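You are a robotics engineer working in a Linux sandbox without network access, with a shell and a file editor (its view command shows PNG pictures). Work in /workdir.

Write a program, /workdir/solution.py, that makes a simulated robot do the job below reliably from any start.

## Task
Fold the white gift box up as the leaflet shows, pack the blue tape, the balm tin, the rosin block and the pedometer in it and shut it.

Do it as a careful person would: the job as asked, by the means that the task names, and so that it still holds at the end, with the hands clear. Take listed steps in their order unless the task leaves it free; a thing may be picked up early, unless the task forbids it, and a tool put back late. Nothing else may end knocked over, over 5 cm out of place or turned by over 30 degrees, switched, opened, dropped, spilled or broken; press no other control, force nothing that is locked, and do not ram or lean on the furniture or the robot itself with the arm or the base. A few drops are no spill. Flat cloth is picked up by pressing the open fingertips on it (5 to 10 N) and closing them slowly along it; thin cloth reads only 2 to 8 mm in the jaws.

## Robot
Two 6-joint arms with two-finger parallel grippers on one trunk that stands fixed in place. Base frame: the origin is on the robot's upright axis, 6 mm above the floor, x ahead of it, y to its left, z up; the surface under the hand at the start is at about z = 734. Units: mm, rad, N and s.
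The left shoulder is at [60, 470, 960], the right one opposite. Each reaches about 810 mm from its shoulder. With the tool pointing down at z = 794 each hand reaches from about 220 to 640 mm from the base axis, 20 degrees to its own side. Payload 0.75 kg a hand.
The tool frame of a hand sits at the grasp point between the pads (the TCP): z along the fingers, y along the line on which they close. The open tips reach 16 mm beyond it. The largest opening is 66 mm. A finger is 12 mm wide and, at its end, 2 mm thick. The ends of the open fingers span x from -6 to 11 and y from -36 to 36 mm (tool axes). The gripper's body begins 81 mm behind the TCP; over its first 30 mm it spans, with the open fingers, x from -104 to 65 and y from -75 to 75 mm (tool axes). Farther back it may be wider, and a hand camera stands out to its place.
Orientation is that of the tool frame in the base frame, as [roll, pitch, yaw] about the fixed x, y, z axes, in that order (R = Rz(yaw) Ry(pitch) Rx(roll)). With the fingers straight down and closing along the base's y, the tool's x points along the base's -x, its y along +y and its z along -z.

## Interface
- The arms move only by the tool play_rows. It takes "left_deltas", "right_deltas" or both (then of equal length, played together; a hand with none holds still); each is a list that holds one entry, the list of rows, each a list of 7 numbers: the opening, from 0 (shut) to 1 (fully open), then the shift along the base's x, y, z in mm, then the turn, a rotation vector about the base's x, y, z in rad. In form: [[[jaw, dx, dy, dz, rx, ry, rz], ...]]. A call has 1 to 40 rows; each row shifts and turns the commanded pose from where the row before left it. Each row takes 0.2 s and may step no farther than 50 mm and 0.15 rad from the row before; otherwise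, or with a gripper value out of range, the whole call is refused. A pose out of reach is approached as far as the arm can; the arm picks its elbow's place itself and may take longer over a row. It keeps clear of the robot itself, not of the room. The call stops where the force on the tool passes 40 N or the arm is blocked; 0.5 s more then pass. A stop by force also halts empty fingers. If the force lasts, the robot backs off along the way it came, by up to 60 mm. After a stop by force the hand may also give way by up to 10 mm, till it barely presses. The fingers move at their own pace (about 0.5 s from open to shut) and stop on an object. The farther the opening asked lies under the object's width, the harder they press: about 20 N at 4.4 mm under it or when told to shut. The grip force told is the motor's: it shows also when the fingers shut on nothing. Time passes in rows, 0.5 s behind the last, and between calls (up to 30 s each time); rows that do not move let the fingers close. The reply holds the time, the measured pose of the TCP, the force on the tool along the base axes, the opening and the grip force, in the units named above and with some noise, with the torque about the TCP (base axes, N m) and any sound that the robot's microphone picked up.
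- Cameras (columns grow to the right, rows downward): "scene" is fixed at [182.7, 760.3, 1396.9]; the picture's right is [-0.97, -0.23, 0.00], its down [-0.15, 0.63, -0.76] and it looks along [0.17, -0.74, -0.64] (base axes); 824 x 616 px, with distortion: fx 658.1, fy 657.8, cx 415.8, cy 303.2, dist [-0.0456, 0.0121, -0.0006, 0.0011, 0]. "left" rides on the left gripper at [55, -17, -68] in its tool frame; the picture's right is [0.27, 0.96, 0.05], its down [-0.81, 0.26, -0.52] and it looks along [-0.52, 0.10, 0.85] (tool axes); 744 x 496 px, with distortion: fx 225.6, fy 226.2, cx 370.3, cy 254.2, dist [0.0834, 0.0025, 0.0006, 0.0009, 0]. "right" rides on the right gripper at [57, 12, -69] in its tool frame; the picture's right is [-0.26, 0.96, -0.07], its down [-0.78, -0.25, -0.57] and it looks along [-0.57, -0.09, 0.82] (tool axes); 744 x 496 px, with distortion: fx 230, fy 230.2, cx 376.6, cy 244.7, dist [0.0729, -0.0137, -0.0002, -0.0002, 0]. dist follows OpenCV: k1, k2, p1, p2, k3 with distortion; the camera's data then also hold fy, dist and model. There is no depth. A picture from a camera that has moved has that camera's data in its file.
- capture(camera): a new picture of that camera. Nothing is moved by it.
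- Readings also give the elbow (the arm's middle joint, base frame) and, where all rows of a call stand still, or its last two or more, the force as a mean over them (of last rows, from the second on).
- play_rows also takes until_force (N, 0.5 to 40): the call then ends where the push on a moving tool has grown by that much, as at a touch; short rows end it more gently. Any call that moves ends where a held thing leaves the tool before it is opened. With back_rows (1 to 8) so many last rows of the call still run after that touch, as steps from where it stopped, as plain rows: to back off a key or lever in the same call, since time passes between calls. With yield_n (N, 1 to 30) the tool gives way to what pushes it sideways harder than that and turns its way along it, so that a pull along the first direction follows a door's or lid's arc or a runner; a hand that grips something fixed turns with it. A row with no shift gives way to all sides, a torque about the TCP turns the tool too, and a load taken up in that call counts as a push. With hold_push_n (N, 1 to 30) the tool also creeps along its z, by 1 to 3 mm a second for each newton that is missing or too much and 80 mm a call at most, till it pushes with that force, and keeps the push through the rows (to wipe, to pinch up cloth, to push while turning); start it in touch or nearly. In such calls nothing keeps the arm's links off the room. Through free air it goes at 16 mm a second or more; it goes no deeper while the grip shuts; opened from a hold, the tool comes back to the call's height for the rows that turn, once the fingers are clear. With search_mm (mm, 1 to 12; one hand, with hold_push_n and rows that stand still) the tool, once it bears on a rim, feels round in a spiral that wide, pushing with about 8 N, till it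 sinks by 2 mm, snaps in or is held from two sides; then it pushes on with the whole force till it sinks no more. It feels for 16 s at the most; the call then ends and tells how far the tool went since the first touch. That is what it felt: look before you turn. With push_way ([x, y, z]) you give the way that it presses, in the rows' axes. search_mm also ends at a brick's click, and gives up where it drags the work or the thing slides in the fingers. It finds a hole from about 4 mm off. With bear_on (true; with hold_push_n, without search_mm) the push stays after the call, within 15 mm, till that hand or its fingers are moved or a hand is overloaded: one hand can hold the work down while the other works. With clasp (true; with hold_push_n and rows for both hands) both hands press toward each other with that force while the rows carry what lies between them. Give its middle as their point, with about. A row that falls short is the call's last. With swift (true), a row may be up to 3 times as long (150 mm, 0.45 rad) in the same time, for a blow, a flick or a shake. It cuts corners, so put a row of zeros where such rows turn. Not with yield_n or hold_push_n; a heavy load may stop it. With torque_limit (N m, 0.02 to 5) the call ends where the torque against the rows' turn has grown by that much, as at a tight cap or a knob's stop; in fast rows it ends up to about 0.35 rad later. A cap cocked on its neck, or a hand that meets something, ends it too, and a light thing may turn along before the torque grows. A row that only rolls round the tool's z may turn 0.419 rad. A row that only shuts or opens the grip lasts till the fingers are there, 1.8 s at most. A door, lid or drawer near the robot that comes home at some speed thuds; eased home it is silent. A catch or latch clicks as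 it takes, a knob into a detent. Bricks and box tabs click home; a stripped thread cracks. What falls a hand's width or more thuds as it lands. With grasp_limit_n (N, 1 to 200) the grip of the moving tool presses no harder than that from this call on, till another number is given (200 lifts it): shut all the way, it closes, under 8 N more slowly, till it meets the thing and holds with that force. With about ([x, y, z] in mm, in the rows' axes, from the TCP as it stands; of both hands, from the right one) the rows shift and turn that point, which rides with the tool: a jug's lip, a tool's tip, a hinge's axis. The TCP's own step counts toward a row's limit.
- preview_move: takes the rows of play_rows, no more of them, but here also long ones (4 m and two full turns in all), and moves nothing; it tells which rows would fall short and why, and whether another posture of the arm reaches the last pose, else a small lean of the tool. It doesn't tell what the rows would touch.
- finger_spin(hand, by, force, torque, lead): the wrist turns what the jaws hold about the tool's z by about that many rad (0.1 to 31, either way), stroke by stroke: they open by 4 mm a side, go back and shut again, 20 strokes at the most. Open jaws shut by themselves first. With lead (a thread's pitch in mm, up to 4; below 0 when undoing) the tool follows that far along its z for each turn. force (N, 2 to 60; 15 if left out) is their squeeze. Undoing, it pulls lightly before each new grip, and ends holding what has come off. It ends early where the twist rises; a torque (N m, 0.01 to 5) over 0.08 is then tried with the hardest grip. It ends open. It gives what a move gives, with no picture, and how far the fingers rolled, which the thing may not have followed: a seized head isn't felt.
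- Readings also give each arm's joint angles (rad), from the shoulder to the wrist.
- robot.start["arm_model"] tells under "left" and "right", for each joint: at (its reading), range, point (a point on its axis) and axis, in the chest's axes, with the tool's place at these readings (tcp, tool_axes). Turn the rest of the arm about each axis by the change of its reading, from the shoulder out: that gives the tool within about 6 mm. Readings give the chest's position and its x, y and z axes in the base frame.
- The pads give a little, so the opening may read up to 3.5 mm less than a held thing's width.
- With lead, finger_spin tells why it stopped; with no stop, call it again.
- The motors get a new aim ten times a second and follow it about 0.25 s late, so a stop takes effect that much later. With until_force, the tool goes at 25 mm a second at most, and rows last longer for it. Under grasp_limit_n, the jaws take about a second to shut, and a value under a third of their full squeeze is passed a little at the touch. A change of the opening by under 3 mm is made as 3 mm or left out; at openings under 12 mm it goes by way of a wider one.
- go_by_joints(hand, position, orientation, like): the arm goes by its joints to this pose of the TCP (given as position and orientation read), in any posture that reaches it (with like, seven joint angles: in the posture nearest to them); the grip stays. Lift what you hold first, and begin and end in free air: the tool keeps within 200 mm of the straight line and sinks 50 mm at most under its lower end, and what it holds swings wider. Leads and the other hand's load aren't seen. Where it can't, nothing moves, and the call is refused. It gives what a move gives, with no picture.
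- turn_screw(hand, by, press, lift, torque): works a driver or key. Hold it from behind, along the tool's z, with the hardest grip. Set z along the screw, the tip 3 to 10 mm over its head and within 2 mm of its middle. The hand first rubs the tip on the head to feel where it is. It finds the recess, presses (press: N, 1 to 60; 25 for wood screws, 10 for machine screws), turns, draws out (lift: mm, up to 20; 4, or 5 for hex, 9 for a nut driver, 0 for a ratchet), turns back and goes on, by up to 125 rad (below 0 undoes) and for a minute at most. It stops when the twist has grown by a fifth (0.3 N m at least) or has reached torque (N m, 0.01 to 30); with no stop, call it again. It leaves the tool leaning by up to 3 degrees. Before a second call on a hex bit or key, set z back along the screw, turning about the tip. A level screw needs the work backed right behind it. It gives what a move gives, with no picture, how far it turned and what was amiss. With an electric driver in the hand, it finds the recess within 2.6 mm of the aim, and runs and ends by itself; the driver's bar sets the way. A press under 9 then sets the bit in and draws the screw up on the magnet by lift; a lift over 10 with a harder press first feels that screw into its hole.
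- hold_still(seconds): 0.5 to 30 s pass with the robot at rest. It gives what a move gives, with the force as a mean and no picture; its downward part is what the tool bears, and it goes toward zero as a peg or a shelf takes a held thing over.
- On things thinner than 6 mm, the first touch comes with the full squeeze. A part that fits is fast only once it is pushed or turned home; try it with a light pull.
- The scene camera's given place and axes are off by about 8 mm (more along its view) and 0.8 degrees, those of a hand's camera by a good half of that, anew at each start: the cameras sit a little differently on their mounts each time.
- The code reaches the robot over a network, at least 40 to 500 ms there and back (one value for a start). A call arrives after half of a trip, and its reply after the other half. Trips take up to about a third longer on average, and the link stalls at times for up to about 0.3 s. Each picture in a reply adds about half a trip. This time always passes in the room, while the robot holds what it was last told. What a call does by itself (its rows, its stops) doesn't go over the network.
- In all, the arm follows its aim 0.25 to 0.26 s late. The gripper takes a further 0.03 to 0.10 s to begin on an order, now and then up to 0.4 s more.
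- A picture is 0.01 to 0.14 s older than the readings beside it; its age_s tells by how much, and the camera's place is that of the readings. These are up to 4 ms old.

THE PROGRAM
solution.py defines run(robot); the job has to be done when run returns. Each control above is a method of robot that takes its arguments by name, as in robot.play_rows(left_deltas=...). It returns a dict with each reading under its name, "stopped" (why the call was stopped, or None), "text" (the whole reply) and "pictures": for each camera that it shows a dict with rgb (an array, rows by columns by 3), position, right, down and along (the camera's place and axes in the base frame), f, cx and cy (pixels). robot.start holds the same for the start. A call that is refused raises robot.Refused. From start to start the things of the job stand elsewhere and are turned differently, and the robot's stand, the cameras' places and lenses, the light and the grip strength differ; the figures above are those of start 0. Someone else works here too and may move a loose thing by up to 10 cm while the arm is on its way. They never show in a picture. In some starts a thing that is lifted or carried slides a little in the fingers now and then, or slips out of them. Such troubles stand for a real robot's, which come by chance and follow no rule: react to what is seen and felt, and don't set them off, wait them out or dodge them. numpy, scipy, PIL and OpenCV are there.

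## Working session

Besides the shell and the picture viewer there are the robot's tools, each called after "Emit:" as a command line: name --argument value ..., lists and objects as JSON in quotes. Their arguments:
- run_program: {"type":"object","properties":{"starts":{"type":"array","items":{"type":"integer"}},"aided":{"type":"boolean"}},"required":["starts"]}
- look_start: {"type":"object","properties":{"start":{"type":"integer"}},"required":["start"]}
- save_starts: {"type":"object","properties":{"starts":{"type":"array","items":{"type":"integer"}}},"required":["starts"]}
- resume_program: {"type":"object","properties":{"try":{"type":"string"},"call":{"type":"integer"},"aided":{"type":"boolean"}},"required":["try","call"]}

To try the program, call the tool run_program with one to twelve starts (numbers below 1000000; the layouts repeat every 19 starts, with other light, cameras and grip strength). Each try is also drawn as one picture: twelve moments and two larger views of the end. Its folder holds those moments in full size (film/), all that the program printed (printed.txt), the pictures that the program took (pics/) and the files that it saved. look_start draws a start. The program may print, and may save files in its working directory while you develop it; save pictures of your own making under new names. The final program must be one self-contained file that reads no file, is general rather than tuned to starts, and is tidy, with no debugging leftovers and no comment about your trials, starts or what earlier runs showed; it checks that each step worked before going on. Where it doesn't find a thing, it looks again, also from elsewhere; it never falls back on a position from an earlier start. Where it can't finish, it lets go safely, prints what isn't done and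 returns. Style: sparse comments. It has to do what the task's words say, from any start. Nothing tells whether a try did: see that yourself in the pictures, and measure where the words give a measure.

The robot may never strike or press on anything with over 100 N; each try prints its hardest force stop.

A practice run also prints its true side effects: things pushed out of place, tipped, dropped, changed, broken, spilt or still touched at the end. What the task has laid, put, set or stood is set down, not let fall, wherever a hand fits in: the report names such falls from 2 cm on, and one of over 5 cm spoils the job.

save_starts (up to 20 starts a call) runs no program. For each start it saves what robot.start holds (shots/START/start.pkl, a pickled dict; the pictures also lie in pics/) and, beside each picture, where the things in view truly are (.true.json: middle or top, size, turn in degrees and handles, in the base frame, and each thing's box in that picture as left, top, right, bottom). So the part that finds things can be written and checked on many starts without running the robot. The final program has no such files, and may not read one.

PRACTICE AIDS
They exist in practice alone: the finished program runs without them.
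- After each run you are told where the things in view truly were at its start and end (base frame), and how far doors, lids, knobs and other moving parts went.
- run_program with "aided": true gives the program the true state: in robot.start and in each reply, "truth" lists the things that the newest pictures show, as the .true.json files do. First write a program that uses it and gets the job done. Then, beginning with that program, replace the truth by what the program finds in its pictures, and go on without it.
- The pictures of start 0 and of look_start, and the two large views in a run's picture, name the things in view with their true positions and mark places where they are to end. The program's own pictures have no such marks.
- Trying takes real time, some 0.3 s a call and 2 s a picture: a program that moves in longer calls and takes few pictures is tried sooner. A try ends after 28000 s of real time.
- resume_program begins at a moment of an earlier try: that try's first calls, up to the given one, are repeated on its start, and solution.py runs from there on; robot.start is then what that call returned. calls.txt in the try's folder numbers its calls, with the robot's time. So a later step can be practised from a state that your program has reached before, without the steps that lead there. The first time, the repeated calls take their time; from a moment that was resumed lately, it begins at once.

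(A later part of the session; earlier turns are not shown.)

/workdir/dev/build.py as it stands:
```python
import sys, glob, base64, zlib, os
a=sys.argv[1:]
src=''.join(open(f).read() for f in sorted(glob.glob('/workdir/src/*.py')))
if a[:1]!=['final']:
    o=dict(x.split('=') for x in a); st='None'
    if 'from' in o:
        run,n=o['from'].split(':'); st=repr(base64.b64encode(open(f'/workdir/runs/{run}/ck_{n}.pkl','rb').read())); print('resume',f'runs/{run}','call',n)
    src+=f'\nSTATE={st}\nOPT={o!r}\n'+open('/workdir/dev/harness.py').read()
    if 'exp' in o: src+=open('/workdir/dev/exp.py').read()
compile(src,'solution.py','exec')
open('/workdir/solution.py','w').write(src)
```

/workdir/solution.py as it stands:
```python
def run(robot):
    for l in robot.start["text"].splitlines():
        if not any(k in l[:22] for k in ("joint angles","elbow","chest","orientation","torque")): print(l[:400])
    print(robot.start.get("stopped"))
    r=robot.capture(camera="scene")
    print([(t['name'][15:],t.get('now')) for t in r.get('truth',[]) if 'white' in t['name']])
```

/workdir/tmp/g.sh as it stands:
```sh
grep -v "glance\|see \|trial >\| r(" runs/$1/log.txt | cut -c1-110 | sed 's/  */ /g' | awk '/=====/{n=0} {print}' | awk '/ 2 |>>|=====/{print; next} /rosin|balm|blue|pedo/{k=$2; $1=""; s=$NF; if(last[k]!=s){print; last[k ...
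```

Emit:
resume_program --try "runs/072_start46" --call 643 --aided true

```text
start 46: the program ran to its end; ended at 1873 s after 90 calls; force stops 0; side effects: balm tin was let fall 3 cm into its place; picture: runs/078_start46/film.png
truly, at the start (base frame, mm): white gift box middle [320.0, 102.0, 751.0], turned -9.0 degrees; blue tape middle [461.0, -290.0, 764.0], turned -8.0 degrees; white gift box inside top [320.0, 104.0, 753.0], turned -9.0 degrees; balm tin middle [380.0, -179.0, 764.0], turned 179.0 degrees; rosin block middle [389.0, -257.0, 764.0], turned 99.0 degrees; pedometer middle [445.0, -153.0, 763.0], turned -63.0 degrees; white gift box front wall middle [303.0, -7.0, 751.0], turned to -0.0 degrees (shut 90.0, open 0.0); white gift box right side middle [425.0, 86.0, 751.0], turned to 0.0 degrees (shut 90.0, open 0.0); white gift box right front ear middle [407.0, -25.0, 751.0], turned to -0.0 degrees (shut 90.0, open 0.0); white gift box wall top middle [299.0, -35.0, 751.0], turned to -0.0 degrees (shut 90.0, open 0.0); white gift box inner wall middle [295.0, -61.0, 751.0], turned to 0.0 degrees (shut 90.0, open 0.0); white gift box left side middle [216.0, 118.0, 751.0], turned to 0.0 degrees (shut 90.0, open 0.0); white gift box left front ear middle [199.0, 7.0, 751.0], turned to -0.0 degrees (shut 90.0, open 0.0); white gift box back wall middle [337.0, 211.0, 751.0], turned to -0.0 degrees (shut 90.0, open 0.0); white gift box right back ear middle [441.0, 195.0, 751.0], turned to 0.0 degrees (shut 90.0, open 0.0); gift goods tray middle [423.0, -227.0, 755.0], turned 10.0 degrees
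truly, at the end (base frame, mm): white gift box middle [384.0, 24.0, 751.0], turned 19.0 degrees; blue tape middle [459.0, -285.0, 764.0], turned -6.0 degrees; white gift box inside top [384.0, 26.0, 753.0], turned 19.0 degrees; balm tin middle [353.0, -44.0, 777.0], turned -161.0 degrees; rosin block middle [405.0, 65.0, 763.0], turned -162.0 degrees; pedometer middle [447.0, -151.0, 763.0], turned -54.0 degrees; white gift box lid flap middle [302.0, 270.0, 883.0], turned to 70.6 degrees (shut 90.0, open 0.0); white gift box right lid wing middle [398.0, 228.0, 835.0], turned to 88.0 degrees (shut 90.0, open 0.0); white gift box lid middle [322.0, 211.0, 818.0], turned to 10.5 degrees (shut 90.0, open 0.0); white gift box left lid wing middle [251.0, 179.0, 835.0], turned to 90.0 degrees (shut 90.0, open 0.0); white gift box right back ear middle [410.0, 121.0, 776.0], turned to 88.8 degrees (shut 90.0, open 0.0); white gift box back wall middle [350.0, 127.0, 761.0], turned to 24.3 degrees (shut 90.0, open 0.0); gift goods tray middle [419.0, -224.0, 755.0], turned 12.0 degrees; white gift box left back ear middle [306.0, 87.0, 775.0], turned to 86.7 degrees (shut 90.0, open 0.0); white gift box right side middle [462.0, 50.0, 775.0], turned to 88.7 degrees (shut 90.0, open 0.0); gift box leaflet middle [626.0, 203.0, 882.0], turned -82.0 degrees
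truly, parts that move: white gift box front wall turns from 90 (shut) to 0 (open) degrees: -0 at the start, -0 to 89.5 on the way, 89.5 at the end; white gift box right side turns from 90 (shut) to 0 (open) degrees: 0 at the start, 0 to 88.7 on the way, 88.7 at the end; white gift box right front ear turns from 90 (shut) to 0 (open) degrees: -0 at the start, -0 to 89.6 on the way, 89.6 at the end; white gift box wall top turns from 90 (shut) to 0 (open) degrees: -0 at the start, -0 to 78.8 on the way, 78.8 at the end; white gift box inner wall turns from 90 (shut) to 0 (open) degrees: 0 at the start, 0 to 100.2 on the way, 100.2 at the end; white gift box left side turns from 90 (shut) to 0 (open) degrees: 0 at the start, 0 to 90.1 on the way, 90.1 at the end; white gift box left front ear turns from 90 (shut) to 0 (open) degrees: -0 at the start, -0 to 89.6 on the way, 89.6 at the end; white gift box back wall turns from 90 (shut) to 0 (open) degrees: -0 at the start, -0 to 24.4 on the way, 24.3 at the end
trans !#663 the rosin block has slipped! trans trans !#713 the balm tin has slipped! FAIL #733 pack:1958>find_goods:1342 Failed('the balm tin was not found')
```

```bash
cd /workdir && sh tmp/g.sh 078_start46 200 | grep -v "1 False"
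```

```text
 rosin block 1 396,-112,-18 h0 399,-113,766,160,11
 balm tin 1 378,-180,-0 h0 379,-181,764,179,0
 blue tape 1 461,-289,0 h0 461,-290,764,-8,0
 pedometer 1 444,-152,-62 h0 446,-153,763,-62,0
#653 ===== transfers cost 0.39 | r j1 0.11 room 63 [90,-25,0]
#655 rosin block 2 396,-110,-7 h0 399,-113,766,160,11
#663 >> !#663 the rosin block has slipped!
 rosin block 1 394,-23,-61 h0 396,-23,763,118,0
 pedometer 1 445,-149,-54 h0 447,-151,763,-54,0
#675 ===== transfers cost 0.53 | l j1 0.25 room 78 [0,-15,0]
#678 rosin block 2 393,-22,-61 h0 396,-23,763,118,0
 rosin block 1 401,66,18 h0 405,65,763,-162,0
#700 ===== transfers cost 0.03 | r j1 0.24 room 61 [0,-15,0]
#702 balm tin 2 373,-178,-0 h0 375,-179,764,-180,0
#713 >> !#713 the balm tin has slipped!
#720 balm tin 2 False 353,-44,777,-161,82
#722 balm tin 2 False 353,-44,777,-161,82
#724 balm tin 2 False 353,-44,777,-161,82
#726 balm tin 2 False 353,-44,777,-161,82
#728 balm tin 2 False 353,-44,777,-161,82
#731 balm tin 2 False 353,-44,777,-161,82
#733 balm tin 2 False 353,-44,777,-161,82
#733 >> FAIL #733 pack:1958>find_goods:1342 Failed('the balm tin was not found')
```

```bash
cd /workdir
python3 dev/build.py
```

```text
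(no output)
```

Emit:
run_program --starts '[57,60,62,63,64,66,67,70,71,72,74,75]' --aided true

```text
start 57: the program ran to its end; ended at 1983 s after 686 calls; force stops 0; side effects: none; picture: runs/079_start57/film.png
truly, at the start (base frame, mm): white gift box middle [390.0, 57.0, 748.0], turned -14.0 degrees; blue tape middle [272.0, -260.0, 761.0], turned 16.0 degrees; white gift box inside top [391.0, 58.0, 750.0], turned -14.0 degrees; balm tin middle [288.0, -204.0, 761.0], turned -5.0 degrees; rosin block middle [359.0, -218.0, 761.0], turned 115.0 degrees; pedometer middle [374.0, -292.0, 760.0], turned 23.0 degrees; gift goods tray middle [313.0, -247.0, 752.0], turned -92.0 degrees; white gift box left side middle [288.0, 81.0, 748.0], turned to 0.0 degrees (shut 90.0, open 0.0); white gift box left front ear middle [261.0, -28.0, 748.0], turned to -0.0 degrees (shut 90.0, open 0.0); white gift box front wall middle [364.0, -51.0, 748.0], turned to -0.0 degrees (shut 90.0, open 0.0); white gift box wall top middle [358.0, -78.0, 748.0], turned to -0.0 degrees (shut 90.0, open 0.0); white gift box inner wall middle [352.0, -104.0, 748.0], turned to 0.0 degrees (shut 90.0, open 0.0); white gift box left back ear middle [314.0, 188.0, 748.0], turned to 0.0 degrees (shut 90.0, open 0.0); white gift box back wall middle [416.0, 164.0, 748.0], turned to -0.0 degrees (shut 90.0, open 0.0); white gift box right side middle [493.0, 32.0, 748.0], turned to 0.0 degrees (shut 90.0, open 0.0); white gift box right front ear middle [467.0, -77.0, 748.0], turned to -0.0 degrees (shut 90.0, open 0.0)
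truly, at the end (base frame, mm): white gift box inside top [409.0, 26.0, 750.0], turned 14.0 degrees; gift goods tray middle [313.0, -247.0, 752.0], turned -92.0 degrees; white gift box back wall middle [388.0, 110.0, 772.0], turned to 87.5 degrees (shut 90.0, open 0.0); white gift box right back ear middle [442.0, 119.0, 772.0], turned to 89.4 degrees (shut 90.0, open 0.0); white gift box wall top middle [429.0, -56.0, 797.0], turned to 78.5 degrees (shut 90.0, open 0.0); white gift box front wall middle [430.0, -59.0, 772.0], turned to 89.5 degrees (shut 90.0, open 0.0); white gift box inner wall middle [428.0, -53.0, 774.0], turned to 100.4 degrees (shut 90.0, open 0.0); white gift box lid middle [407.0, 32.0, 793.0], turned to 94.8 degrees (shut 90.0, open 0.0); white gift box lid flap middle [427.0, -48.0, 770.0], turned to 84.9 degrees (shut 90.0, open 0.0); white gift box right front ear middle [480.0, -43.0, 772.0], turned to 89.6 degrees (shut 90.0, open 0.0); white gift box left lid wing middle [333.0, 10.0, 774.0], turned to 88.7 degrees (shut 90.0, open 0.0); white gift box right lid wing middle [483.0, 48.0, 774.0], turned to 88.4 degrees (shut 90.0, open 0.0); white gift box left side middle [330.0, 5.0, 772.0], turned to 89.6 degrees (shut 90.0, open 0.0); white gift box right side middle [488.0, 45.0, 772.0], turned to 89.6 degrees (shut 90.0, open 0.0)
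truly, parts that move: white gift box left side turns from 90 (shut) to 0 (open) degrees: 0 at the start, 0 to 147.7 on the way, 89.6 at the end; white gift box left front ear turns from 90 (shut) to 0 (open) degrees: -0 at the start, -32.7 to 148.1 on the way, 89.6 at the end; white gift box front wall turns from 90 (shut) to 0 (open) degrees: -0 at the start, -0 to 90.5 on the way, 89.5 at the end; white gift box wall top turns from 90 (shut) to 0 (open) degrees: -0 at the start, -0.1 to 97.5 on the way, 78.5 at the end; white gift box inner wall turns from 90 (shut) to 0 (open) degrees: 0 at the start, 0 to 111.2 on the way, 100.4 at the end; white gift box left back ear turns from 90 (shut) to 0 (open) degrees: 0 at the start, -32.6 to 148 on the way, 89.4 at the end; white gift box back wall turns from 90 (shut) to 0 (open) degrees: -0 at the start, -2.1 to 90.5 on the way, 87.5 at the end; white gift box right side turns from 90 (shut) to 0 (open) degrees: 0 at the start, 0 to 142.5 on the way, 89.6 at the end
[382,80,11 c2.5] [382,80,11 c2.5] holds start start fold fold fold fold strai strai start roll [430,35,9 c3.0] pinch fold fold [428,21,12 c2.1] raise(2.1) [390,45,23 c1.1] pinch bend bend bend trans trans trans trans [402,22,13 c0.6] pinch closi DONE

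start 60: the program ran to its end; ended at 2192 s after 807 calls; force stops 0; side effects: none; picture: runs/079_start60/film.png
truly, at the start (base frame, mm): white gift box middle [457.0, 99.0, 734.0], turned 6.0 degrees; blue tape middle [340.0, -245.0, 747.0], turned -157.0 degrees; white gift box inside top [456.0, 101.0, 736.0], turned 6.0 degrees; balm tin middle [411.0, -301.0, 747.0], turned 75.0 degrees; rosin block middle [397.0, -165.0, 747.0], turned -104.0 degrees; pedometer middle [458.0, -224.0, 746.0], turned 87.0 degrees; white gift box left side middle [351.0, 89.0, 734.0], turned to 0.0 degrees (shut 90.0, open 0.0); white gift box left front ear middle [363.0, -23.0, 734.0], turned to -0.0 degrees (shut 90.0, open 0.0); gift goods tray middle [405.0, -239.0, 738.0], turned -23.0 degrees; white gift box left back ear middle [340.0, 198.0, 734.0], turned to 0.0 degrees (shut 90.0, open 0.0); white gift box front wall middle [468.0, -11.0, 734.0], turned to -0.0 degrees (shut 90.0, open 0.0); white gift box wall top middle [471.0, -38.0, 734.0], turned to -0.0 degrees (shut 90.0, open 0.0); white gift box back wall middle [445.0, 210.0, 734.0], turned to -0.0 degrees (shut 90.0, open 0.0); white gift box inner wall middle [473.0, -65.0, 734.0], turned to 0.0 degrees (shut 90.0, open 0.0); white gift box right side middle [562.0, 110.0, 734.0], turned to 0.0 degrees (shut 90.0, open 0.0); white gift box right front ear middle [573.0, -2.0, 734.0], turned to -0.0 degrees (shut 90.0, open 0.0)
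truly, at the end (base frame, mm): white gift box inside top [438.0, 15.0, 736.0], turned 28.0 degrees; gift goods tray middle [405.0, -243.0, 738.0], turned -23.0 degrees; white gift box back wall middle [397.0, 91.0, 758.0], turned to 87.5 degrees (shut 90.0, open 0.0); white gift box right back ear middle [447.0, 113.0, 758.0], turned to 89.4 degrees (shut 90.0, open 0.0); white gift box wall top middle [478.0, -60.0, 783.0], turned to 80.1 degrees (shut 90.0, open 0.0); white gift box left side middle [367.0, -25.0, 758.0], turned to 90.4 degrees (shut 90.0, open 0.0); white gift box front wall middle [479.0, -63.0, 758.0], turned to 89.5 degrees (shut 90.0, open 0.0); white gift box left lid wing middle [368.0, -19.0, 760.0], turned to 88.7 degrees (shut 90.0, open 0.0); white gift box inner wall middle [476.0, -57.0, 760.0], turned to 99.0 degrees (shut 90.0, open 0.0); white gift box lid middle [435.0, 20.0, 779.0], turned to 94.8 degrees (shut 90.0, open 0.0); white gift box lid flap middle [474.0, -53.0, 756.0], turned to 84.9 degrees (shut 90.0, open 0.0); white gift box right lid wing middle [504.0, 54.0, 760.0], turned to 88.6 degrees (shut 90.0, open 0.0); white gift box right side middle [510.0, 52.0, 758.0], turned to 90.0 degrees (shut 90.0, open 0.0)
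truly, parts that move: white gift box left side turns from 90 (shut) to 0 (open) degrees: 0 at the start, 0 to 146.7 on the way, 90.4 at the end; white gift box left front ear turns from 90 (shut) to 0 (open) degrees: -0 at the start, -27.9 to 146.1 on the way, 89.6 at the end; white gift box left back ear turns from 90 (shut) to 0 (open) degrees: 0 at the start, -27.9 to 150.1 on the way, 89.4 at the end; white gift box front wall turns from 90 (shut) to 0 (open) degrees: -0 at the start, -0 to 90.5 on the way, 89.5 at the end; white gift box wall top turns from 90 (shut) to 0 (open) degrees: -0 at the start, -0.1 to 97.4 on the way, 80.1 at the end; white gift box back wall turns from 90 (shut) to 0 (open) degrees: -0 at the start, -2 to 90.5 on the way, 87.5 at the end; white gift box inner wall turns from 90 (shut) to 0 (open) degrees: 0 at the start, 0 to 109.4 on the way, 99 at the end; white gift box right side turns from 90 (shut) to 0 (open) degrees: 0 at the start, 0 to 146.1 on the way, 90 at the end
[382,90,8 c4.4] [392,90,8 c3.6] holds start start [410,121,8 c0.8] holds fold fold fold [403,114,-0 c0.5] holds fold strai strai start [393,76,8 c1.0] holds holds holds roll [420,35,9 c3.0] pinch fold fold [424,24,12 c2.1] raise(2.1) [420,35,20 c1.7] pinch bend [446,29,28 c0.6] pinch bend [443,54,19 c0.8] pinch bend [438,18,28 c0.7] pinch trans trans trans trans closi(1.9) DONE

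start 62: the program ran to its end; ended at 2208 s after 780 calls; force stops 0; side effects: none; picture: runs/079_start62/film.png
truly, at the start (base frame, mm): white gift box middle [344.0, 336.0, 742.0], turned -4.0 degrees; blue tape middle [385.0, -99.0, 754.0], turned 88.0 degrees; white gift box inside top [345.0, 337.0, 743.0], turned -4.0 degrees; balm tin middle [461.0, -76.0, 754.0], turned -35.0 degrees; rosin block middle [415.0, 11.0, 754.0], turned -3.0 degrees; pedometer middle [341.0, -38.0, 753.0], turned -78.0 degrees; white gift box right side middle [450.0, 329.0, 742.0], turned to 0.0 degrees (shut 90.0, open 0.0); gift goods tray middle [405.0, -39.0, 745.0], turned 40.0 degrees; white gift box front wall middle [338.0, 225.0, 742.0], turned to -0.0 degrees (shut 90.0, open 0.0); white gift box back wall middle [351.0, 446.0, 742.0], turned to -0.0 degrees (shut 90.0, open 0.0); white gift box left side middle [239.0, 342.0, 742.0], turned to 0.0 degrees (shut 90.0, open 0.0); white gift box right back ear middle [457.0, 439.0, 742.0], turned to 0.0 degrees (shut 90.0, open 0.0); white gift box right front ear middle [443.0, 217.0, 742.0], turned to -0.0 degrees (shut 90.0, open 0.0); white gift box wall top middle [336.0, 198.0, 742.0], turned to -0.0 degrees (shut 90.0, open 0.0); white gift box inner wall middle [334.0, 171.0, 742.0], turned to 0.0 degrees (shut 90.0, open 0.0); white gift box left back ear middle [246.0, 452.0, 742.0], turned to 0.0 degrees (shut 90.0, open 0.0)
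truly, at the end (base frame, mm): white gift box inside top [408.0, 207.0, 743.0], turned 15.0 degrees; white gift box lid middle [406.0, 212.0, 786.0], turned to 94.8 degrees (shut 90.0, open 0.0); white gift box back wall middle [385.0, 290.0, 766.0], turned to 87.5 degrees (shut 90.0, open 0.0); white gift box right back ear middle [439.0, 300.0, 766.0], turned to 89.4 degrees (shut 90.0, open 0.0); white gift box left lid wing middle [332.0, 189.0, 768.0], turned to 89.1 degrees (shut 90.0, open 0.0); white gift box left side middle [329.0, 184.0, 766.0], turned to 89.7 degrees (shut 90.0, open 0.0); white gift box right lid wing middle [482.0, 230.0, 768.0], turned to 87.8 degrees (shut 90.0, open 0.0); white gift box wall top middle [430.0, 125.0, 790.0], turned to 79.7 degrees (shut 90.0, open 0.0); white gift box right side middle [487.0, 227.0, 766.0], turned to 89.6 degrees (shut 90.0, open 0.0); white gift box inner wall middle [429.0, 128.0, 767.0], turned to 99.3 degrees (shut 90.0, open 0.0); white gift box front wall middle [431.0, 121.0, 766.0], turned to 89.5 degrees (shut 90.0, open 0.0); white gift box right front ear middle [481.0, 139.0, 766.0], turned to 89.6 degrees (shut 90.0, open 0.0); gift goods tray middle [413.0, -37.0, 745.0], turned 43.0 degrees; gift box leaflet middle [706.0, 345.0, 873.0], turned -102.0 degrees
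truly, parts that move: white gift box right side turns from 90 (shut) to 0 (open) degrees: 0 at the start, -0.1 to 144.6 on the way, 89.6 at the end; white gift box front wall turns from 90 (shut) to 0 (open) degrees: -0 at the start, -0 to 90.5 on the way, 89.5 at the end; white gift box back wall turns from 90 (shut) to 0 (open) degrees: -0 at the start, -2 to 90.5 on the way, 87.5 at the end; white gift box left side turns from 90 (shut) to 0 (open) degrees: 0 at the start, 0 to 146.7 on the way, 89.7 at the end; white gift box right back ear turns from 90 (shut) to 0 (open) degrees: 0 at the start, -23.8 to 151.6 on the way, 89.4 at the end; white gift box right front ear turns from 90 (shut) to 0 (open) degrees: -0 at the start, -23.9 to 146.4 on the way, 89.6 at the end; white gift box wall top turns from 90 (shut) to 0 (open) degrees: -0 at the start, -0.1 to 97.4 on the way, 79.7 at the end; white gift box inner wall turns from 90 (shut) to 0 (open) degrees: 0 at the start, 0 to 110.6 on the way, 99.3 at the end
[392,80,8 c59.1] [382,80,11 c2.5] pinch holds(35.9) holds holds start start [399,111,8 c0.6] holds fold fold fold [366,103,8 c0.4] holds fold strai strai start roll [430,35,6 c3.0] pinch fold fold [432,21,9 c2.1] raise(2.2) [390,45,23 c1.1] pinch bend bend bend trans trans trans trans [407,209,16 c0.7] pinch pinch closi DONE

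start 63: the program ran to its end; ended at 2115 s after 773 calls; force stops 0; side effects: none; picture: runs/079_start63/film.png
truly, at the start (base frame, mm): white gift box middle [305.0, 100.0, 750.0], turned -35.0 degrees; blue tape middle [375.0, -230.0, 762.0], turned -106.0 degrees; white gift box inside top [306.0, 101.0, 751.0], turned -35.0 degrees; balm tin middle [310.0, -219.0, 762.0], turned 64.0 degrees; rosin block middle [281.0, -302.0, 762.0], turned -12.0 degrees; pedometer middle [359.0, -314.0, 761.0], turned 123.0 degrees; white gift box right side middle [391.0, 39.0, 750.0], turned to 0.0 degrees (shut 90.0, open 0.0); white gift box right front ear middle [327.0, -53.0, 750.0], turned to -0.0 degrees (shut 90.0, open 0.0); gift goods tray middle [335.0, -274.0, 753.0], turned 165.0 degrees; white gift box front wall middle [241.0, 9.0, 750.0], turned to -0.0 degrees (shut 90.0, open 0.0); white gift box wall top middle [226.0, -13.0, 750.0], turned to -0.0 degrees (shut 90.0, open 0.0); white gift box inner wall middle [210.0, -35.0, 750.0], turned to 0.0 degrees (shut 90.0, open 0.0); white gift box right back ear middle [455.0, 130.0, 750.0], turned to 0.0 degrees (shut 90.0, open 0.0); white gift box back wall middle [369.0, 191.0, 750.0], turned to -0.0 degrees (shut 90.0, open 0.0); white gift box left side middle [219.0, 161.0, 750.0], turned to 0.0 degrees (shut 90.0, open 0.0); gift box leaflet middle [641.0, 0.0, 881.0], turned -73.0 degrees
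truly, at the end (base frame, mm): white gift box inside top [397.0, 10.0, 751.0], turned 17.0 degrees; gift goods tray middle [335.0, -274.0, 753.0], turned 165.0 degrees; white gift box back wall middle [372.0, 92.0, 774.0], turned to 87.5 degrees (shut 90.0, open 0.0); white gift box wall top middle [423.0, -71.0, 799.0], turned to 79.8 degrees (shut 90.0, open 0.0); white gift box front wall middle [424.0, -74.0, 774.0], turned to 89.5 degrees (shut 90.0, open 0.0); white gift box inner wall middle [422.0, -68.0, 775.0], turned to 99.2 degrees (shut 90.0, open 0.0); white gift box lid flap middle [420.0, -63.0, 772.0], turned to 84.9 degrees (shut 90.0, open 0.0); white gift box lid middle [396.0, 15.0, 795.0], turned to 94.8 degrees (shut 90.0, open 0.0); white gift box left side middle [320.0, -16.0, 774.0], turned to 90.6 degrees (shut 90.0, open 0.0); white gift box right front ear middle [473.0, -56.0, 774.0], turned to 89.6 degrees (shut 90.0, open 0.0); white gift box left lid wing middle [323.0, -10.0, 776.0], turned to 89.7 degrees (shut 90.0, open 0.0); white gift box right lid wing middle [471.0, 36.0, 776.0], turned to 88.1 degrees (shut 90.0, open 0.0); white gift box right side middle [476.0, 33.0, 774.0], turned to 89.6 degrees (shut 90.0, open 0.0)
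truly, parts that move: white gift box right side turns from 90 (shut) to 0 (open) degrees: 0 at the start, 0 to 145.4 on the way, 89.6 at the end; white gift box right front ear turns from 90 (shut) to 0 (open) degrees: -0 at the start, -25.8 to 146.2 on the way, 89.6 at the end; white gift box front wall turns from 90 (shut) to 0 (open) degrees: -0 at the start, -0 to 90.5 on the way, 89.5 at the end; white gift box wall top turns from 90 (shut) to 0 (open) degrees: -0 at the start, -0.1 to 97.5 on the way, 79.8 at the end; white gift box inner wall turns from 90 (shut) to 0 (open) degrees: 0 at the start, 0 to 109.4 on the way, 99.2 at the end; white gift box right back ear turns from 90 (shut) to 0 (open) degrees: 0 at the start, -25.8 to 153.7 on the way, 89.4 at the end; white gift box back wall turns from 90 (shut) to 0 (open) degrees: -0 at the start, -2 to 90.5 on the way, 87.5 at the end; white gift box left side turns from 90 (shut) to 0 (open) degrees: 0 at the start, 0 to 152.8 on the way, 90.6 at the end
[372,110,11 c11.8] [372,110,11 c11.8] holds holds [358,84,4 c0.4] holds start [355,61,2 c1.6] start(2.0) [380,56,11 c2.1] holds [383,58,13 c1.6] fold [363,138,7 c2.7] holds fold [388,103,10 c0.5] holds fold [390,72,10 c0.6] holds fold strai start roll [400,65,9 c3.4] pinch fold fold [401,61,12 c2.1] raise(2.2) [410,25,20 c1.3] pinch bend bend bend trans trans trans trans closi DONE

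start 64: the program ran to its end; ended at 1905 s after 750 calls; force stops 0; side effects: none; picture: runs/079_start64/film.png
truly, at the start (base frame, mm): white gift box middle [289.0, 45.0, 738.0], turned -12.0 degrees; blue tape middle [449.0, -290.0, 750.0], turned -14.0 degrees; white gift box inside top [289.0, 47.0, 739.0], turned -12.0 degrees; balm tin middle [386.0, -348.0, 750.0], turned 74.0 degrees; rosin block middle [319.0, -295.0, 750.0], turned 48.0 degrees; pedometer middle [365.0, -234.0, 749.0], turned 156.0 degrees; white gift box right side middle [392.0, 24.0, 738.0], turned to 0.0 degrees (shut 90.0, open 0.0); gift goods tray middle [376.0, -305.0, 741.0], turned 51.0 degrees; white gift box right front ear middle [370.0, -86.0, 738.0], turned to -0.0 degrees (shut 90.0, open 0.0); white gift box front wall middle [266.0, -63.0, 738.0], turned to -0.0 degrees (shut 90.0, open 0.0); white gift box right back ear middle [414.0, 132.0, 738.0], turned to 0.0 degrees (shut 90.0, open 0.0); white gift box back wall middle [311.0, 154.0, 738.0], turned to -0.0 degrees (shut 90.0, open 0.0); white gift box wall top middle [261.0, -90.0, 738.0], turned to -0.0 degrees (shut 90.0, open 0.0); white gift box inner wall middle [256.0, -116.0, 738.0], turned to 0.0 degrees (shut 90.0, open 0.0); white gift box left side middle [185.0, 67.0, 738.0], turned to 0.0 degrees (shut 90.0, open 0.0); white gift box left front ear middle [163.0, -44.0, 738.0], turned to -0.0 degrees (shut 90.0, open 0.0)
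truly, at the end (base frame, mm): white gift box middle [405.0, 20.0, 738.0], turned 13.0 degrees; white gift box inside top [405.0, 22.0, 739.0], turned 13.0 degrees; gift goods tray middle [376.0, -304.0, 741.0], turned 51.0 degrees; white gift box back wall middle [387.0, 104.0, 762.0], turned to 89.9 degrees (shut 90.0, open 0.0); white gift box right back ear middle [441.0, 113.0, 762.0], turned to 89.6 degrees (shut 90.0, open 0.0); white gift box wall top middle [424.0, -62.0, 786.0], turned to 79.5 degrees (shut 90.0, open 0.0); white gift box front wall middle [424.0, -65.0, 762.0], turned to 89.5 degrees (shut 90.0, open 0.0); white gift box inner wall middle [423.0, -58.0, 763.0], turned to 99.5 degrees (shut 90.0, open 0.0); white gift box lid middle [404.0, 25.0, 782.0], turned to 92.4 degrees (shut 90.0, open 0.0); white gift box lid flap middle [422.0, -54.0, 760.0], turned to 87.8 degrees (shut 90.0, open 0.0); white gift box right front ear middle [475.0, -50.0, 762.0], turned to 89.6 degrees (shut 90.0, open 0.0); white gift box left lid wing middle [329.0, 6.0, 764.0], turned to 88.3 degrees (shut 90.0, open 0.0); white gift box left side middle [326.0, 2.0, 762.0], turned to 89.4 degrees (shut 90.0, open 0.0); white gift box right lid wing middle [480.0, 39.0, 764.0], turned to 88.5 degrees (shut 90.0, open 0.0); white gift box right side middle [485.0, 38.0, 762.0], turned to 89.4 degrees (shut 90.0, open 0.0)
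truly, parts that move: white gift box right side turns from 90 (shut) to 0 (open) degrees: 0 at the start, 0 to 146 on the way, 89.4 at the end; white gift box right front ear turns from 90 (shut) to 0 (open) degrees: -0 at the start, -27.4 to 149.7 on the way, 89.6 at the end; white gift box front wall turns from 90 (shut) to 0 (open) degrees: -0 at the start, -0 to 90.5 on the way, 89.5 at the end; white gift box right back ear turns from 90 (shut) to 0 (open) degrees: 0 at the start, -27.4 to 151 on the way, 89.6 at the end; white gift box back wall turns from 90 (shut) to 0 (open) degrees: -0 at the start, -2.1 to 90.5 on the way, 89.9 at the end; white gift box wall top turns from 90 (shut) to 0 (open) degrees: -0 at the start, -0.1 to 97.2 on the way, 79.5 at the end; white gift box inner wall turns from 90 (shut) to 0 (open) degrees: 0 at the start, 0 to 108.9 on the way, 99.5 at the end; white gift box left side turns from 90 (shut) to 0 (open) degrees: 0 at the start, 0 to 146.4 on the way, 89.4 at the end
[382,80,8 c3.2] [382,80,8 c3.2] holds start start [389,115,10 c0.7] holds fold fold fold [351,87,2 c0.6] holds fold strai strai start roll [430,45,9 c3.2] pinch fold fold [427,42,11 c2.1] raise(2.1) [390,45,23 c1.1] pinch bend bend bend trans trans !#629 the balm tin has moved! trans trans trans [406,22,12 c0.7] pinch closi DONE

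start 66: the program ran to its end; ended at 2333 s after 825 calls; force stops 2, the hardest at 40 N; side effects: none; picture: runs/079_start66/film.png
truly, at the start (base frame, mm): white gift box middle [429.0, 254.0, 737.0], turned 0.0 degrees; blue tape middle [442.0, -130.0, 749.0], turned -52.0 degrees; white gift box inside top [429.0, 255.0, 738.0], turned 0.0 degrees; balm tin middle [513.0, -124.0, 749.0], turned 15.0 degrees; rosin block middle [498.0, -207.0, 749.0], turned 172.0 degrees; pedometer middle [568.0, -216.0, 748.0], turned 77.0 degrees; white gift box left front ear middle [324.0, 141.0, 737.0], turned to -0.0 degrees (shut 90.0, open 0.0); white gift box front wall middle [429.0, 143.0, 737.0], turned to -0.0 degrees (shut 90.0, open 0.0); white gift box left side middle [324.0, 254.0, 737.0], turned to 0.0 degrees (shut 90.0, open 0.0); white gift box wall top middle [429.0, 115.0, 737.0], turned to -0.0 degrees (shut 90.0, open 0.0); white gift box inner wall middle [429.0, 88.0, 737.0], turned to 0.0 degrees (shut 90.0, open 0.0); white gift box right front ear middle [535.0, 141.0, 737.0], turned to -0.0 degrees (shut 90.0, open 0.0); white gift box right side middle [535.0, 253.0, 737.0], turned to 0.0 degrees (shut 90.0, open 0.0); white gift box left back ear middle [324.0, 364.0, 737.0], turned to 0.0 degrees (shut 90.0, open 0.0); white gift box back wall middle [429.0, 364.0, 737.0], turned to -0.0 degrees (shut 90.0, open 0.0); white gift box right back ear middle [535.0, 364.0, 737.0], turned to 0.0 degrees (shut 90.0, open 0.0)
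truly, at the end (base frame, mm): white gift box inside top [431.0, 59.0, 738.0], turned 12.0 degrees; white gift box back wall middle [413.0, 142.0, 761.0], turned to 88.6 degrees (shut 90.0, open 0.0); white gift box right back ear middle [467.0, 150.0, 761.0], turned to 89.5 degrees (shut 90.0, open 0.0); white gift box lid middle [430.0, 63.0, 781.0], turned to 93.7 degrees (shut 90.0, open 0.0); white gift box left lid wing middle [355.0, 44.0, 763.0], turned to 88.7 degrees (shut 90.0, open 0.0); white gift box left side middle [352.0, 40.0, 761.0], turned to 90.0 degrees (shut 90.0, open 0.0); gift goods tray middle [510.0, -162.0, 740.0], turned -163.0 degrees; white gift box right lid wing middle [506.0, 77.0, 763.0], turned to 88.8 degrees (shut 90.0, open 0.0); white gift box wall top middle [449.0, -25.0, 785.0], turned to 77.7 degrees (shut 90.0, open 0.0); white gift box right side middle [511.0, 74.0, 761.0], turned to 89.5 degrees (shut 90.0, open 0.0); white gift box front wall middle [450.0, -28.0, 761.0], turned to 89.6 degrees (shut 90.0, open 0.0); white gift box inner wall middle [448.0, -21.0, 762.0], turned to 101.3 degrees (shut 90.0, open 0.0); white gift box lid flap middle [448.0, -17.0, 758.0], turned to 86.3 degrees (shut 90.0, open 0.0); white gift box right front ear middle [501.0, -13.0, 761.0], turned to 89.6 degrees (shut 90.0, open 0.0)
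truly, parts that move: white gift box left front ear turns from 90 (shut) to 0 (open) degrees: -0 at the start, -35.9 to 147.5 on the way, 89.6 at the end; white gift box front wall turns from 90 (shut) to 0 (open) degrees: -0 at the start, -0 to 90.5 on the way, 89.6 at the end; white gift box left side turns from 90 (shut) to 0 (open) degrees: 0 at the start, 0 to 148.5 on the way, 90 at the end; white gift box wall top turns from 90 (shut) to 0 (open) degrees: -0 at the start, -0.1 to 97.4 on the way, 77.7 at the end; white gift box inner wall turns from 90 (shut) to 0 (open) degrees: 0 at the start, 0 to 111.8 on the way, 101.3 at the end; white gift box right front ear turns from 90 (shut) to 0 (open) degrees: -0 at the start, -24.7 to 144.7 on the way, 89.6 at the end; white gift box right side turns from 90 (shut) to 0 (open) degrees: 0 at the start, 0 to 145 on the way, 89.5 at the end; white gift box left back ear turns from 90 (shut) to 0 (open) degrees: 0 at the start, -35.8 to 147 on the way, 89.5 at the end
[382,110,8 c6.6] [382,90,8 c2.7] pinch holds(20.8) holds holds start start fold fold fold fold strai strai start roll !#400 a move was cut short (stopped in row 4 (left hand): the force on the tool p! fold !#426 a move was cut short (stopped in row 27 (left hand): the force on the tool ! holds(2.7) holds roll [440,35,6 c3.3] pinch fold fold [437,25,9 c2.1] raise(2.2) [420,35,23 c1.4] pinch bend bend bend trans trans trans trans [434,64,13 c0.9] pinch pinch closi DONE

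start 67: the program ran to its end; ended at 2069 s after 821 calls; force stops 0; side effects: none; picture: runs/079_start67/film.png
truly, at the start (base frame, mm): white gift box middle [388.0, 245.0, 735.0], turned -11.0 degrees; blue tape middle [343.0, -82.0, 747.0], turned -26.0 degrees; white gift box inside top [389.0, 246.0, 736.0], turned -11.0 degrees; balm tin middle [269.0, -125.0, 747.0], turned 178.0 degrees; rosin block middle [404.0, -139.0, 747.0], turned -70.0 degrees; pedometer middle [343.0, -201.0, 746.0], turned -52.0 degrees; white gift box front wall middle [367.0, 136.0, 735.0], turned to -0.0 degrees (shut 90.0, open 0.0); white gift box wall top middle [362.0, 109.0, 735.0], turned to -0.0 degrees (shut 90.0, open 0.0); white gift box inner wall middle [357.0, 83.0, 735.0], turned to 0.0 degrees (shut 90.0, open 0.0); white gift box right front ear middle [471.0, 114.0, 735.0], turned to -0.0 degrees (shut 90.0, open 0.0); white gift box left front ear middle [264.0, 154.0, 735.0], turned to -0.0 degrees (shut 90.0, open 0.0); white gift box right side middle [492.0, 225.0, 735.0], turned to 0.0 degrees (shut 90.0, open 0.0); white gift box left side middle [285.0, 265.0, 735.0], turned to 0.0 degrees (shut 90.0, open 0.0); gift goods tray middle [344.0, -129.0, 738.0], turned -139.0 degrees; white gift box back wall middle [409.0, 353.0, 735.0], turned to -0.0 degrees (shut 90.0, open 0.0); white gift box right back ear middle [513.0, 333.0, 735.0], turned to 0.0 degrees (shut 90.0, open 0.0)
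truly, at the end (base frame, mm): white gift box inside top [414.0, 130.0, 736.0], turned 9.0 degrees; white gift box back wall middle [400.0, 214.0, 759.0], turned to 87.5 degrees (shut 90.0, open 0.0); white gift box right back ear middle [455.0, 219.0, 759.0], turned to 89.4 degrees (shut 90.0, open 0.0); white gift box lid middle [413.0, 135.0, 779.0], turned to 94.8 degrees (shut 90.0, open 0.0); white gift box left lid wing middle [337.0, 120.0, 761.0], turned to 88.9 degrees (shut 90.0, open 0.0); white gift box left side middle [334.0, 115.0, 759.0], turned to 90.0 degrees (shut 90.0, open 0.0); gift goods tray middle [349.0, -126.0, 738.0], turned -139.0 degrees; white gift box right lid wing middle [490.0, 145.0, 761.0], turned to 88.2 degrees (shut 90.0, open 0.0); white gift box right side middle [495.0, 141.0, 759.0], turned to 89.6 degrees (shut 90.0, open 0.0); white gift box wall top middle [427.0, 45.0, 783.0], turned to 79.2 degrees (shut 90.0, open 0.0); white gift box inner wall middle [427.0, 49.0, 760.0], turned to 99.8 degrees (shut 90.0, open 0.0); white gift box front wall middle [428.0, 42.0, 759.0], turned to 89.5 degrees (shut 90.0, open 0.0); white gift box right front ear middle [479.0, 54.0, 759.0], turned to 89.6 degrees (shut 90.0, open 0.0)
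truly, parts that move: white gift box front wall turns from 90 (shut) to 0 (open) degrees: -0 at the start, -0 to 90.5 on the way, 89.5 at the end; white gift box wall top turns from 90 (shut) to 0 (open) degrees: -0 at the start, -0.1 to 97.5 on the way, 79.2 at the end; white gift box inner wall turns from 90 (shut) to 0 (open) degrees: 0 at the start, 0 to 111.5 on the way, 99.8 at the end; white gift box right front ear turns from 90 (shut) to 0 (open) degrees: -0 at the start, -24.5 to 147.2 on the way, 89.6 at the end; white gift box left front ear turns from 90 (shut) to 0 (open) degrees: -0 at the start, -27.9 to 145.7 on the way, 89.6 at the end; white gift box right side turns from 90 (shut) to 0 (open) degrees: 0 at the start, 0 to 144.9 on the way, 89.6 at the end; white gift box left side turns from 90 (shut) to 0 (open) degrees: 0 at the start, 0 to 146.5 on the way, 90 at the end; white gift box back wall turns from 90 (shut) to 0 (open) degrees: -0 at the start, -2 to 90.6 on the way, 87.5 at the end
[372,110,8 c37.0] [382,80,8 c2.8] pinch holds holds start start fold fold fold fold strai strai [380,79,11 c0.4] holds start roll [420,35,9 c2.9] pinch fold fold [420,24,12 c2.1] raise(2.1) [410,25,20 c1.7] pinch bend bend [431,15,11 c0.7] pinch bend trans trans trans trans [421,134,9 c0.0] pinch pinch closi closi DONE

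start 70: the program ran to its end; ended at 1971 s after 775 calls; force stops 1, the hardest at 40 N; side effects: none; picture: runs/079_start70/film.png
truly, at the start (base frame, mm): white gift box middle [374.0, 42.0, 733.0], turned -40.0 degrees; blue tape middle [428.0, -214.0, 746.0], turned 57.0 degrees; white gift box inside top [375.0, 43.0, 735.0], turned -40.0 degrees; balm tin middle [511.0, -215.0, 746.0], turned 97.0 degrees; rosin block middle [507.0, -334.0, 746.0], turned 21.0 degrees; pedometer middle [428.0, -292.0, 745.0], turned -141.0 degrees; gift goods tray middle [471.0, -269.0, 737.0], turned 171.0 degrees; white gift box left side middle [293.0, 109.0, 733.0], turned to 0.0 degrees (shut 90.0, open 0.0); white gift box right front ear middle [383.0, -112.0, 733.0], turned to -0.0 degrees (shut 90.0, open 0.0); white gift box left front ear middle [221.0, 23.0, 733.0], turned to -0.0 degrees (shut 90.0, open 0.0); white gift box front wall middle [303.0, -44.0, 733.0], turned to -0.0 degrees (shut 90.0, open 0.0); white gift box inner wall middle [269.0, -85.0, 733.0], turned to 0.0 degrees (shut 90.0, open 0.0); white gift box wall top middle [286.0, -65.0, 733.0], turned to -0.0 degrees (shut 90.0, open 0.0); white gift box left back ear middle [363.0, 194.0, 733.0], turned to 0.0 degrees (shut 90.0, open 0.0); white gift box back wall middle [445.0, 127.0, 733.0], turned to -0.0 degrees (shut 90.0, open 0.0); white gift box right side middle [455.0, -26.0, 733.0], turned to 0.0 degrees (shut 90.0, open 0.0)
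truly, at the end (base frame, mm): white gift box inside top [401.0, 14.0, 735.0], turned 19.0 degrees; gift goods tray middle [478.0, -274.0, 737.0], turned 171.0 degrees; white gift box back wall middle [373.0, 95.0, 757.0], turned to 87.5 degrees (shut 90.0, open 0.0); white gift box right back ear middle [426.0, 109.0, 757.0], turned to 89.4 degrees (shut 90.0, open 0.0); white gift box wall top middle [429.0, -67.0, 782.0], turned to 78.2 degrees (shut 90.0, open 0.0); white gift box front wall middle [430.0, -70.0, 757.0], turned to 89.5 degrees (shut 90.0, open 0.0); white gift box inner wall middle [428.0, -63.0, 759.0], turned to 100.7 degrees (shut 90.0, open 0.0); white gift box lid middle [400.0, 19.0, 778.0], turned to 94.8 degrees (shut 90.0, open 0.0); white gift box left side middle [325.0, -15.0, 757.0], turned to 89.9 degrees (shut 90.0, open 0.0); white gift box left lid wing middle [328.0, -9.0, 759.0], turned to 89.5 degrees (shut 90.0, open 0.0); white gift box right front ear middle [479.0, -50.0, 757.0], turned to 89.6 degrees (shut 90.0, open 0.0); white gift box right lid wing middle [474.0, 42.0, 759.0], turned to 88.3 degrees (shut 90.0, open 0.0); white gift box right side middle [479.0, 39.0, 757.0], turned to 89.6 degrees (shut 90.0, open 0.0)
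truly, parts that move: white gift box left side turns from 90 (shut) to 0 (open) degrees: 0 at the start, 0 to 148.8 on the way, 89.9 at the end; white gift box right front ear turns from 90 (shut) to 0 (open) degrees: -0 at the start, -24.8 to 147.5 on the way, 89.6 at the end; white gift box left front ear turns from 90 (shut) to 0 (open) degrees: -0 at the start, -37.4 to 147.5 on the way, 89.6 at the end; white gift box front wall turns from 90 (shut) to 0 (open) degrees: -0 at the start, -0 to 90.5 on the way, 89.5 at the end; white gift box inner wall turns from 90 (shut) to 0 (open) degrees: 0 at the start, 0 to 112 on the way, 100.7 at the end; white gift box wall top turns from 90 (shut) to 0 (open) degrees: -0 at the start, -0.1 to 97.4 on the way, 78.2 at the end; white gift box left back ear turns from 90 (shut) to 0 (open) degrees: 0 at the start, -37.4 to 145.7 on the way, 89.4 at the end; white gift box back wall turns from 90 (shut) to 0 (open) degrees: -0 at the start, -2 to 90.5 on the way, 87.5 at the end
[382,80,11 c2.9] [382,80,11 c2.9] holds holds start start fold fold fold fold strai [386,89,12 c0.3] holds strai start roll !#418 a move was cut short (stopped in row 4 (left hand): the force on the tool p! roll [440,25,6 c3.3] pinch fold fold [439,11,9 c2.2] raise(2.2) [410,35,20 c1.1] pinch bend bend bend trans trans trans trans closi DONE

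start 71: the program ran to its end; ended at 6668 s after 2542 calls; force stops 1, the hardest at 40 N; side effects: none; picture: runs/079_start71/film.png
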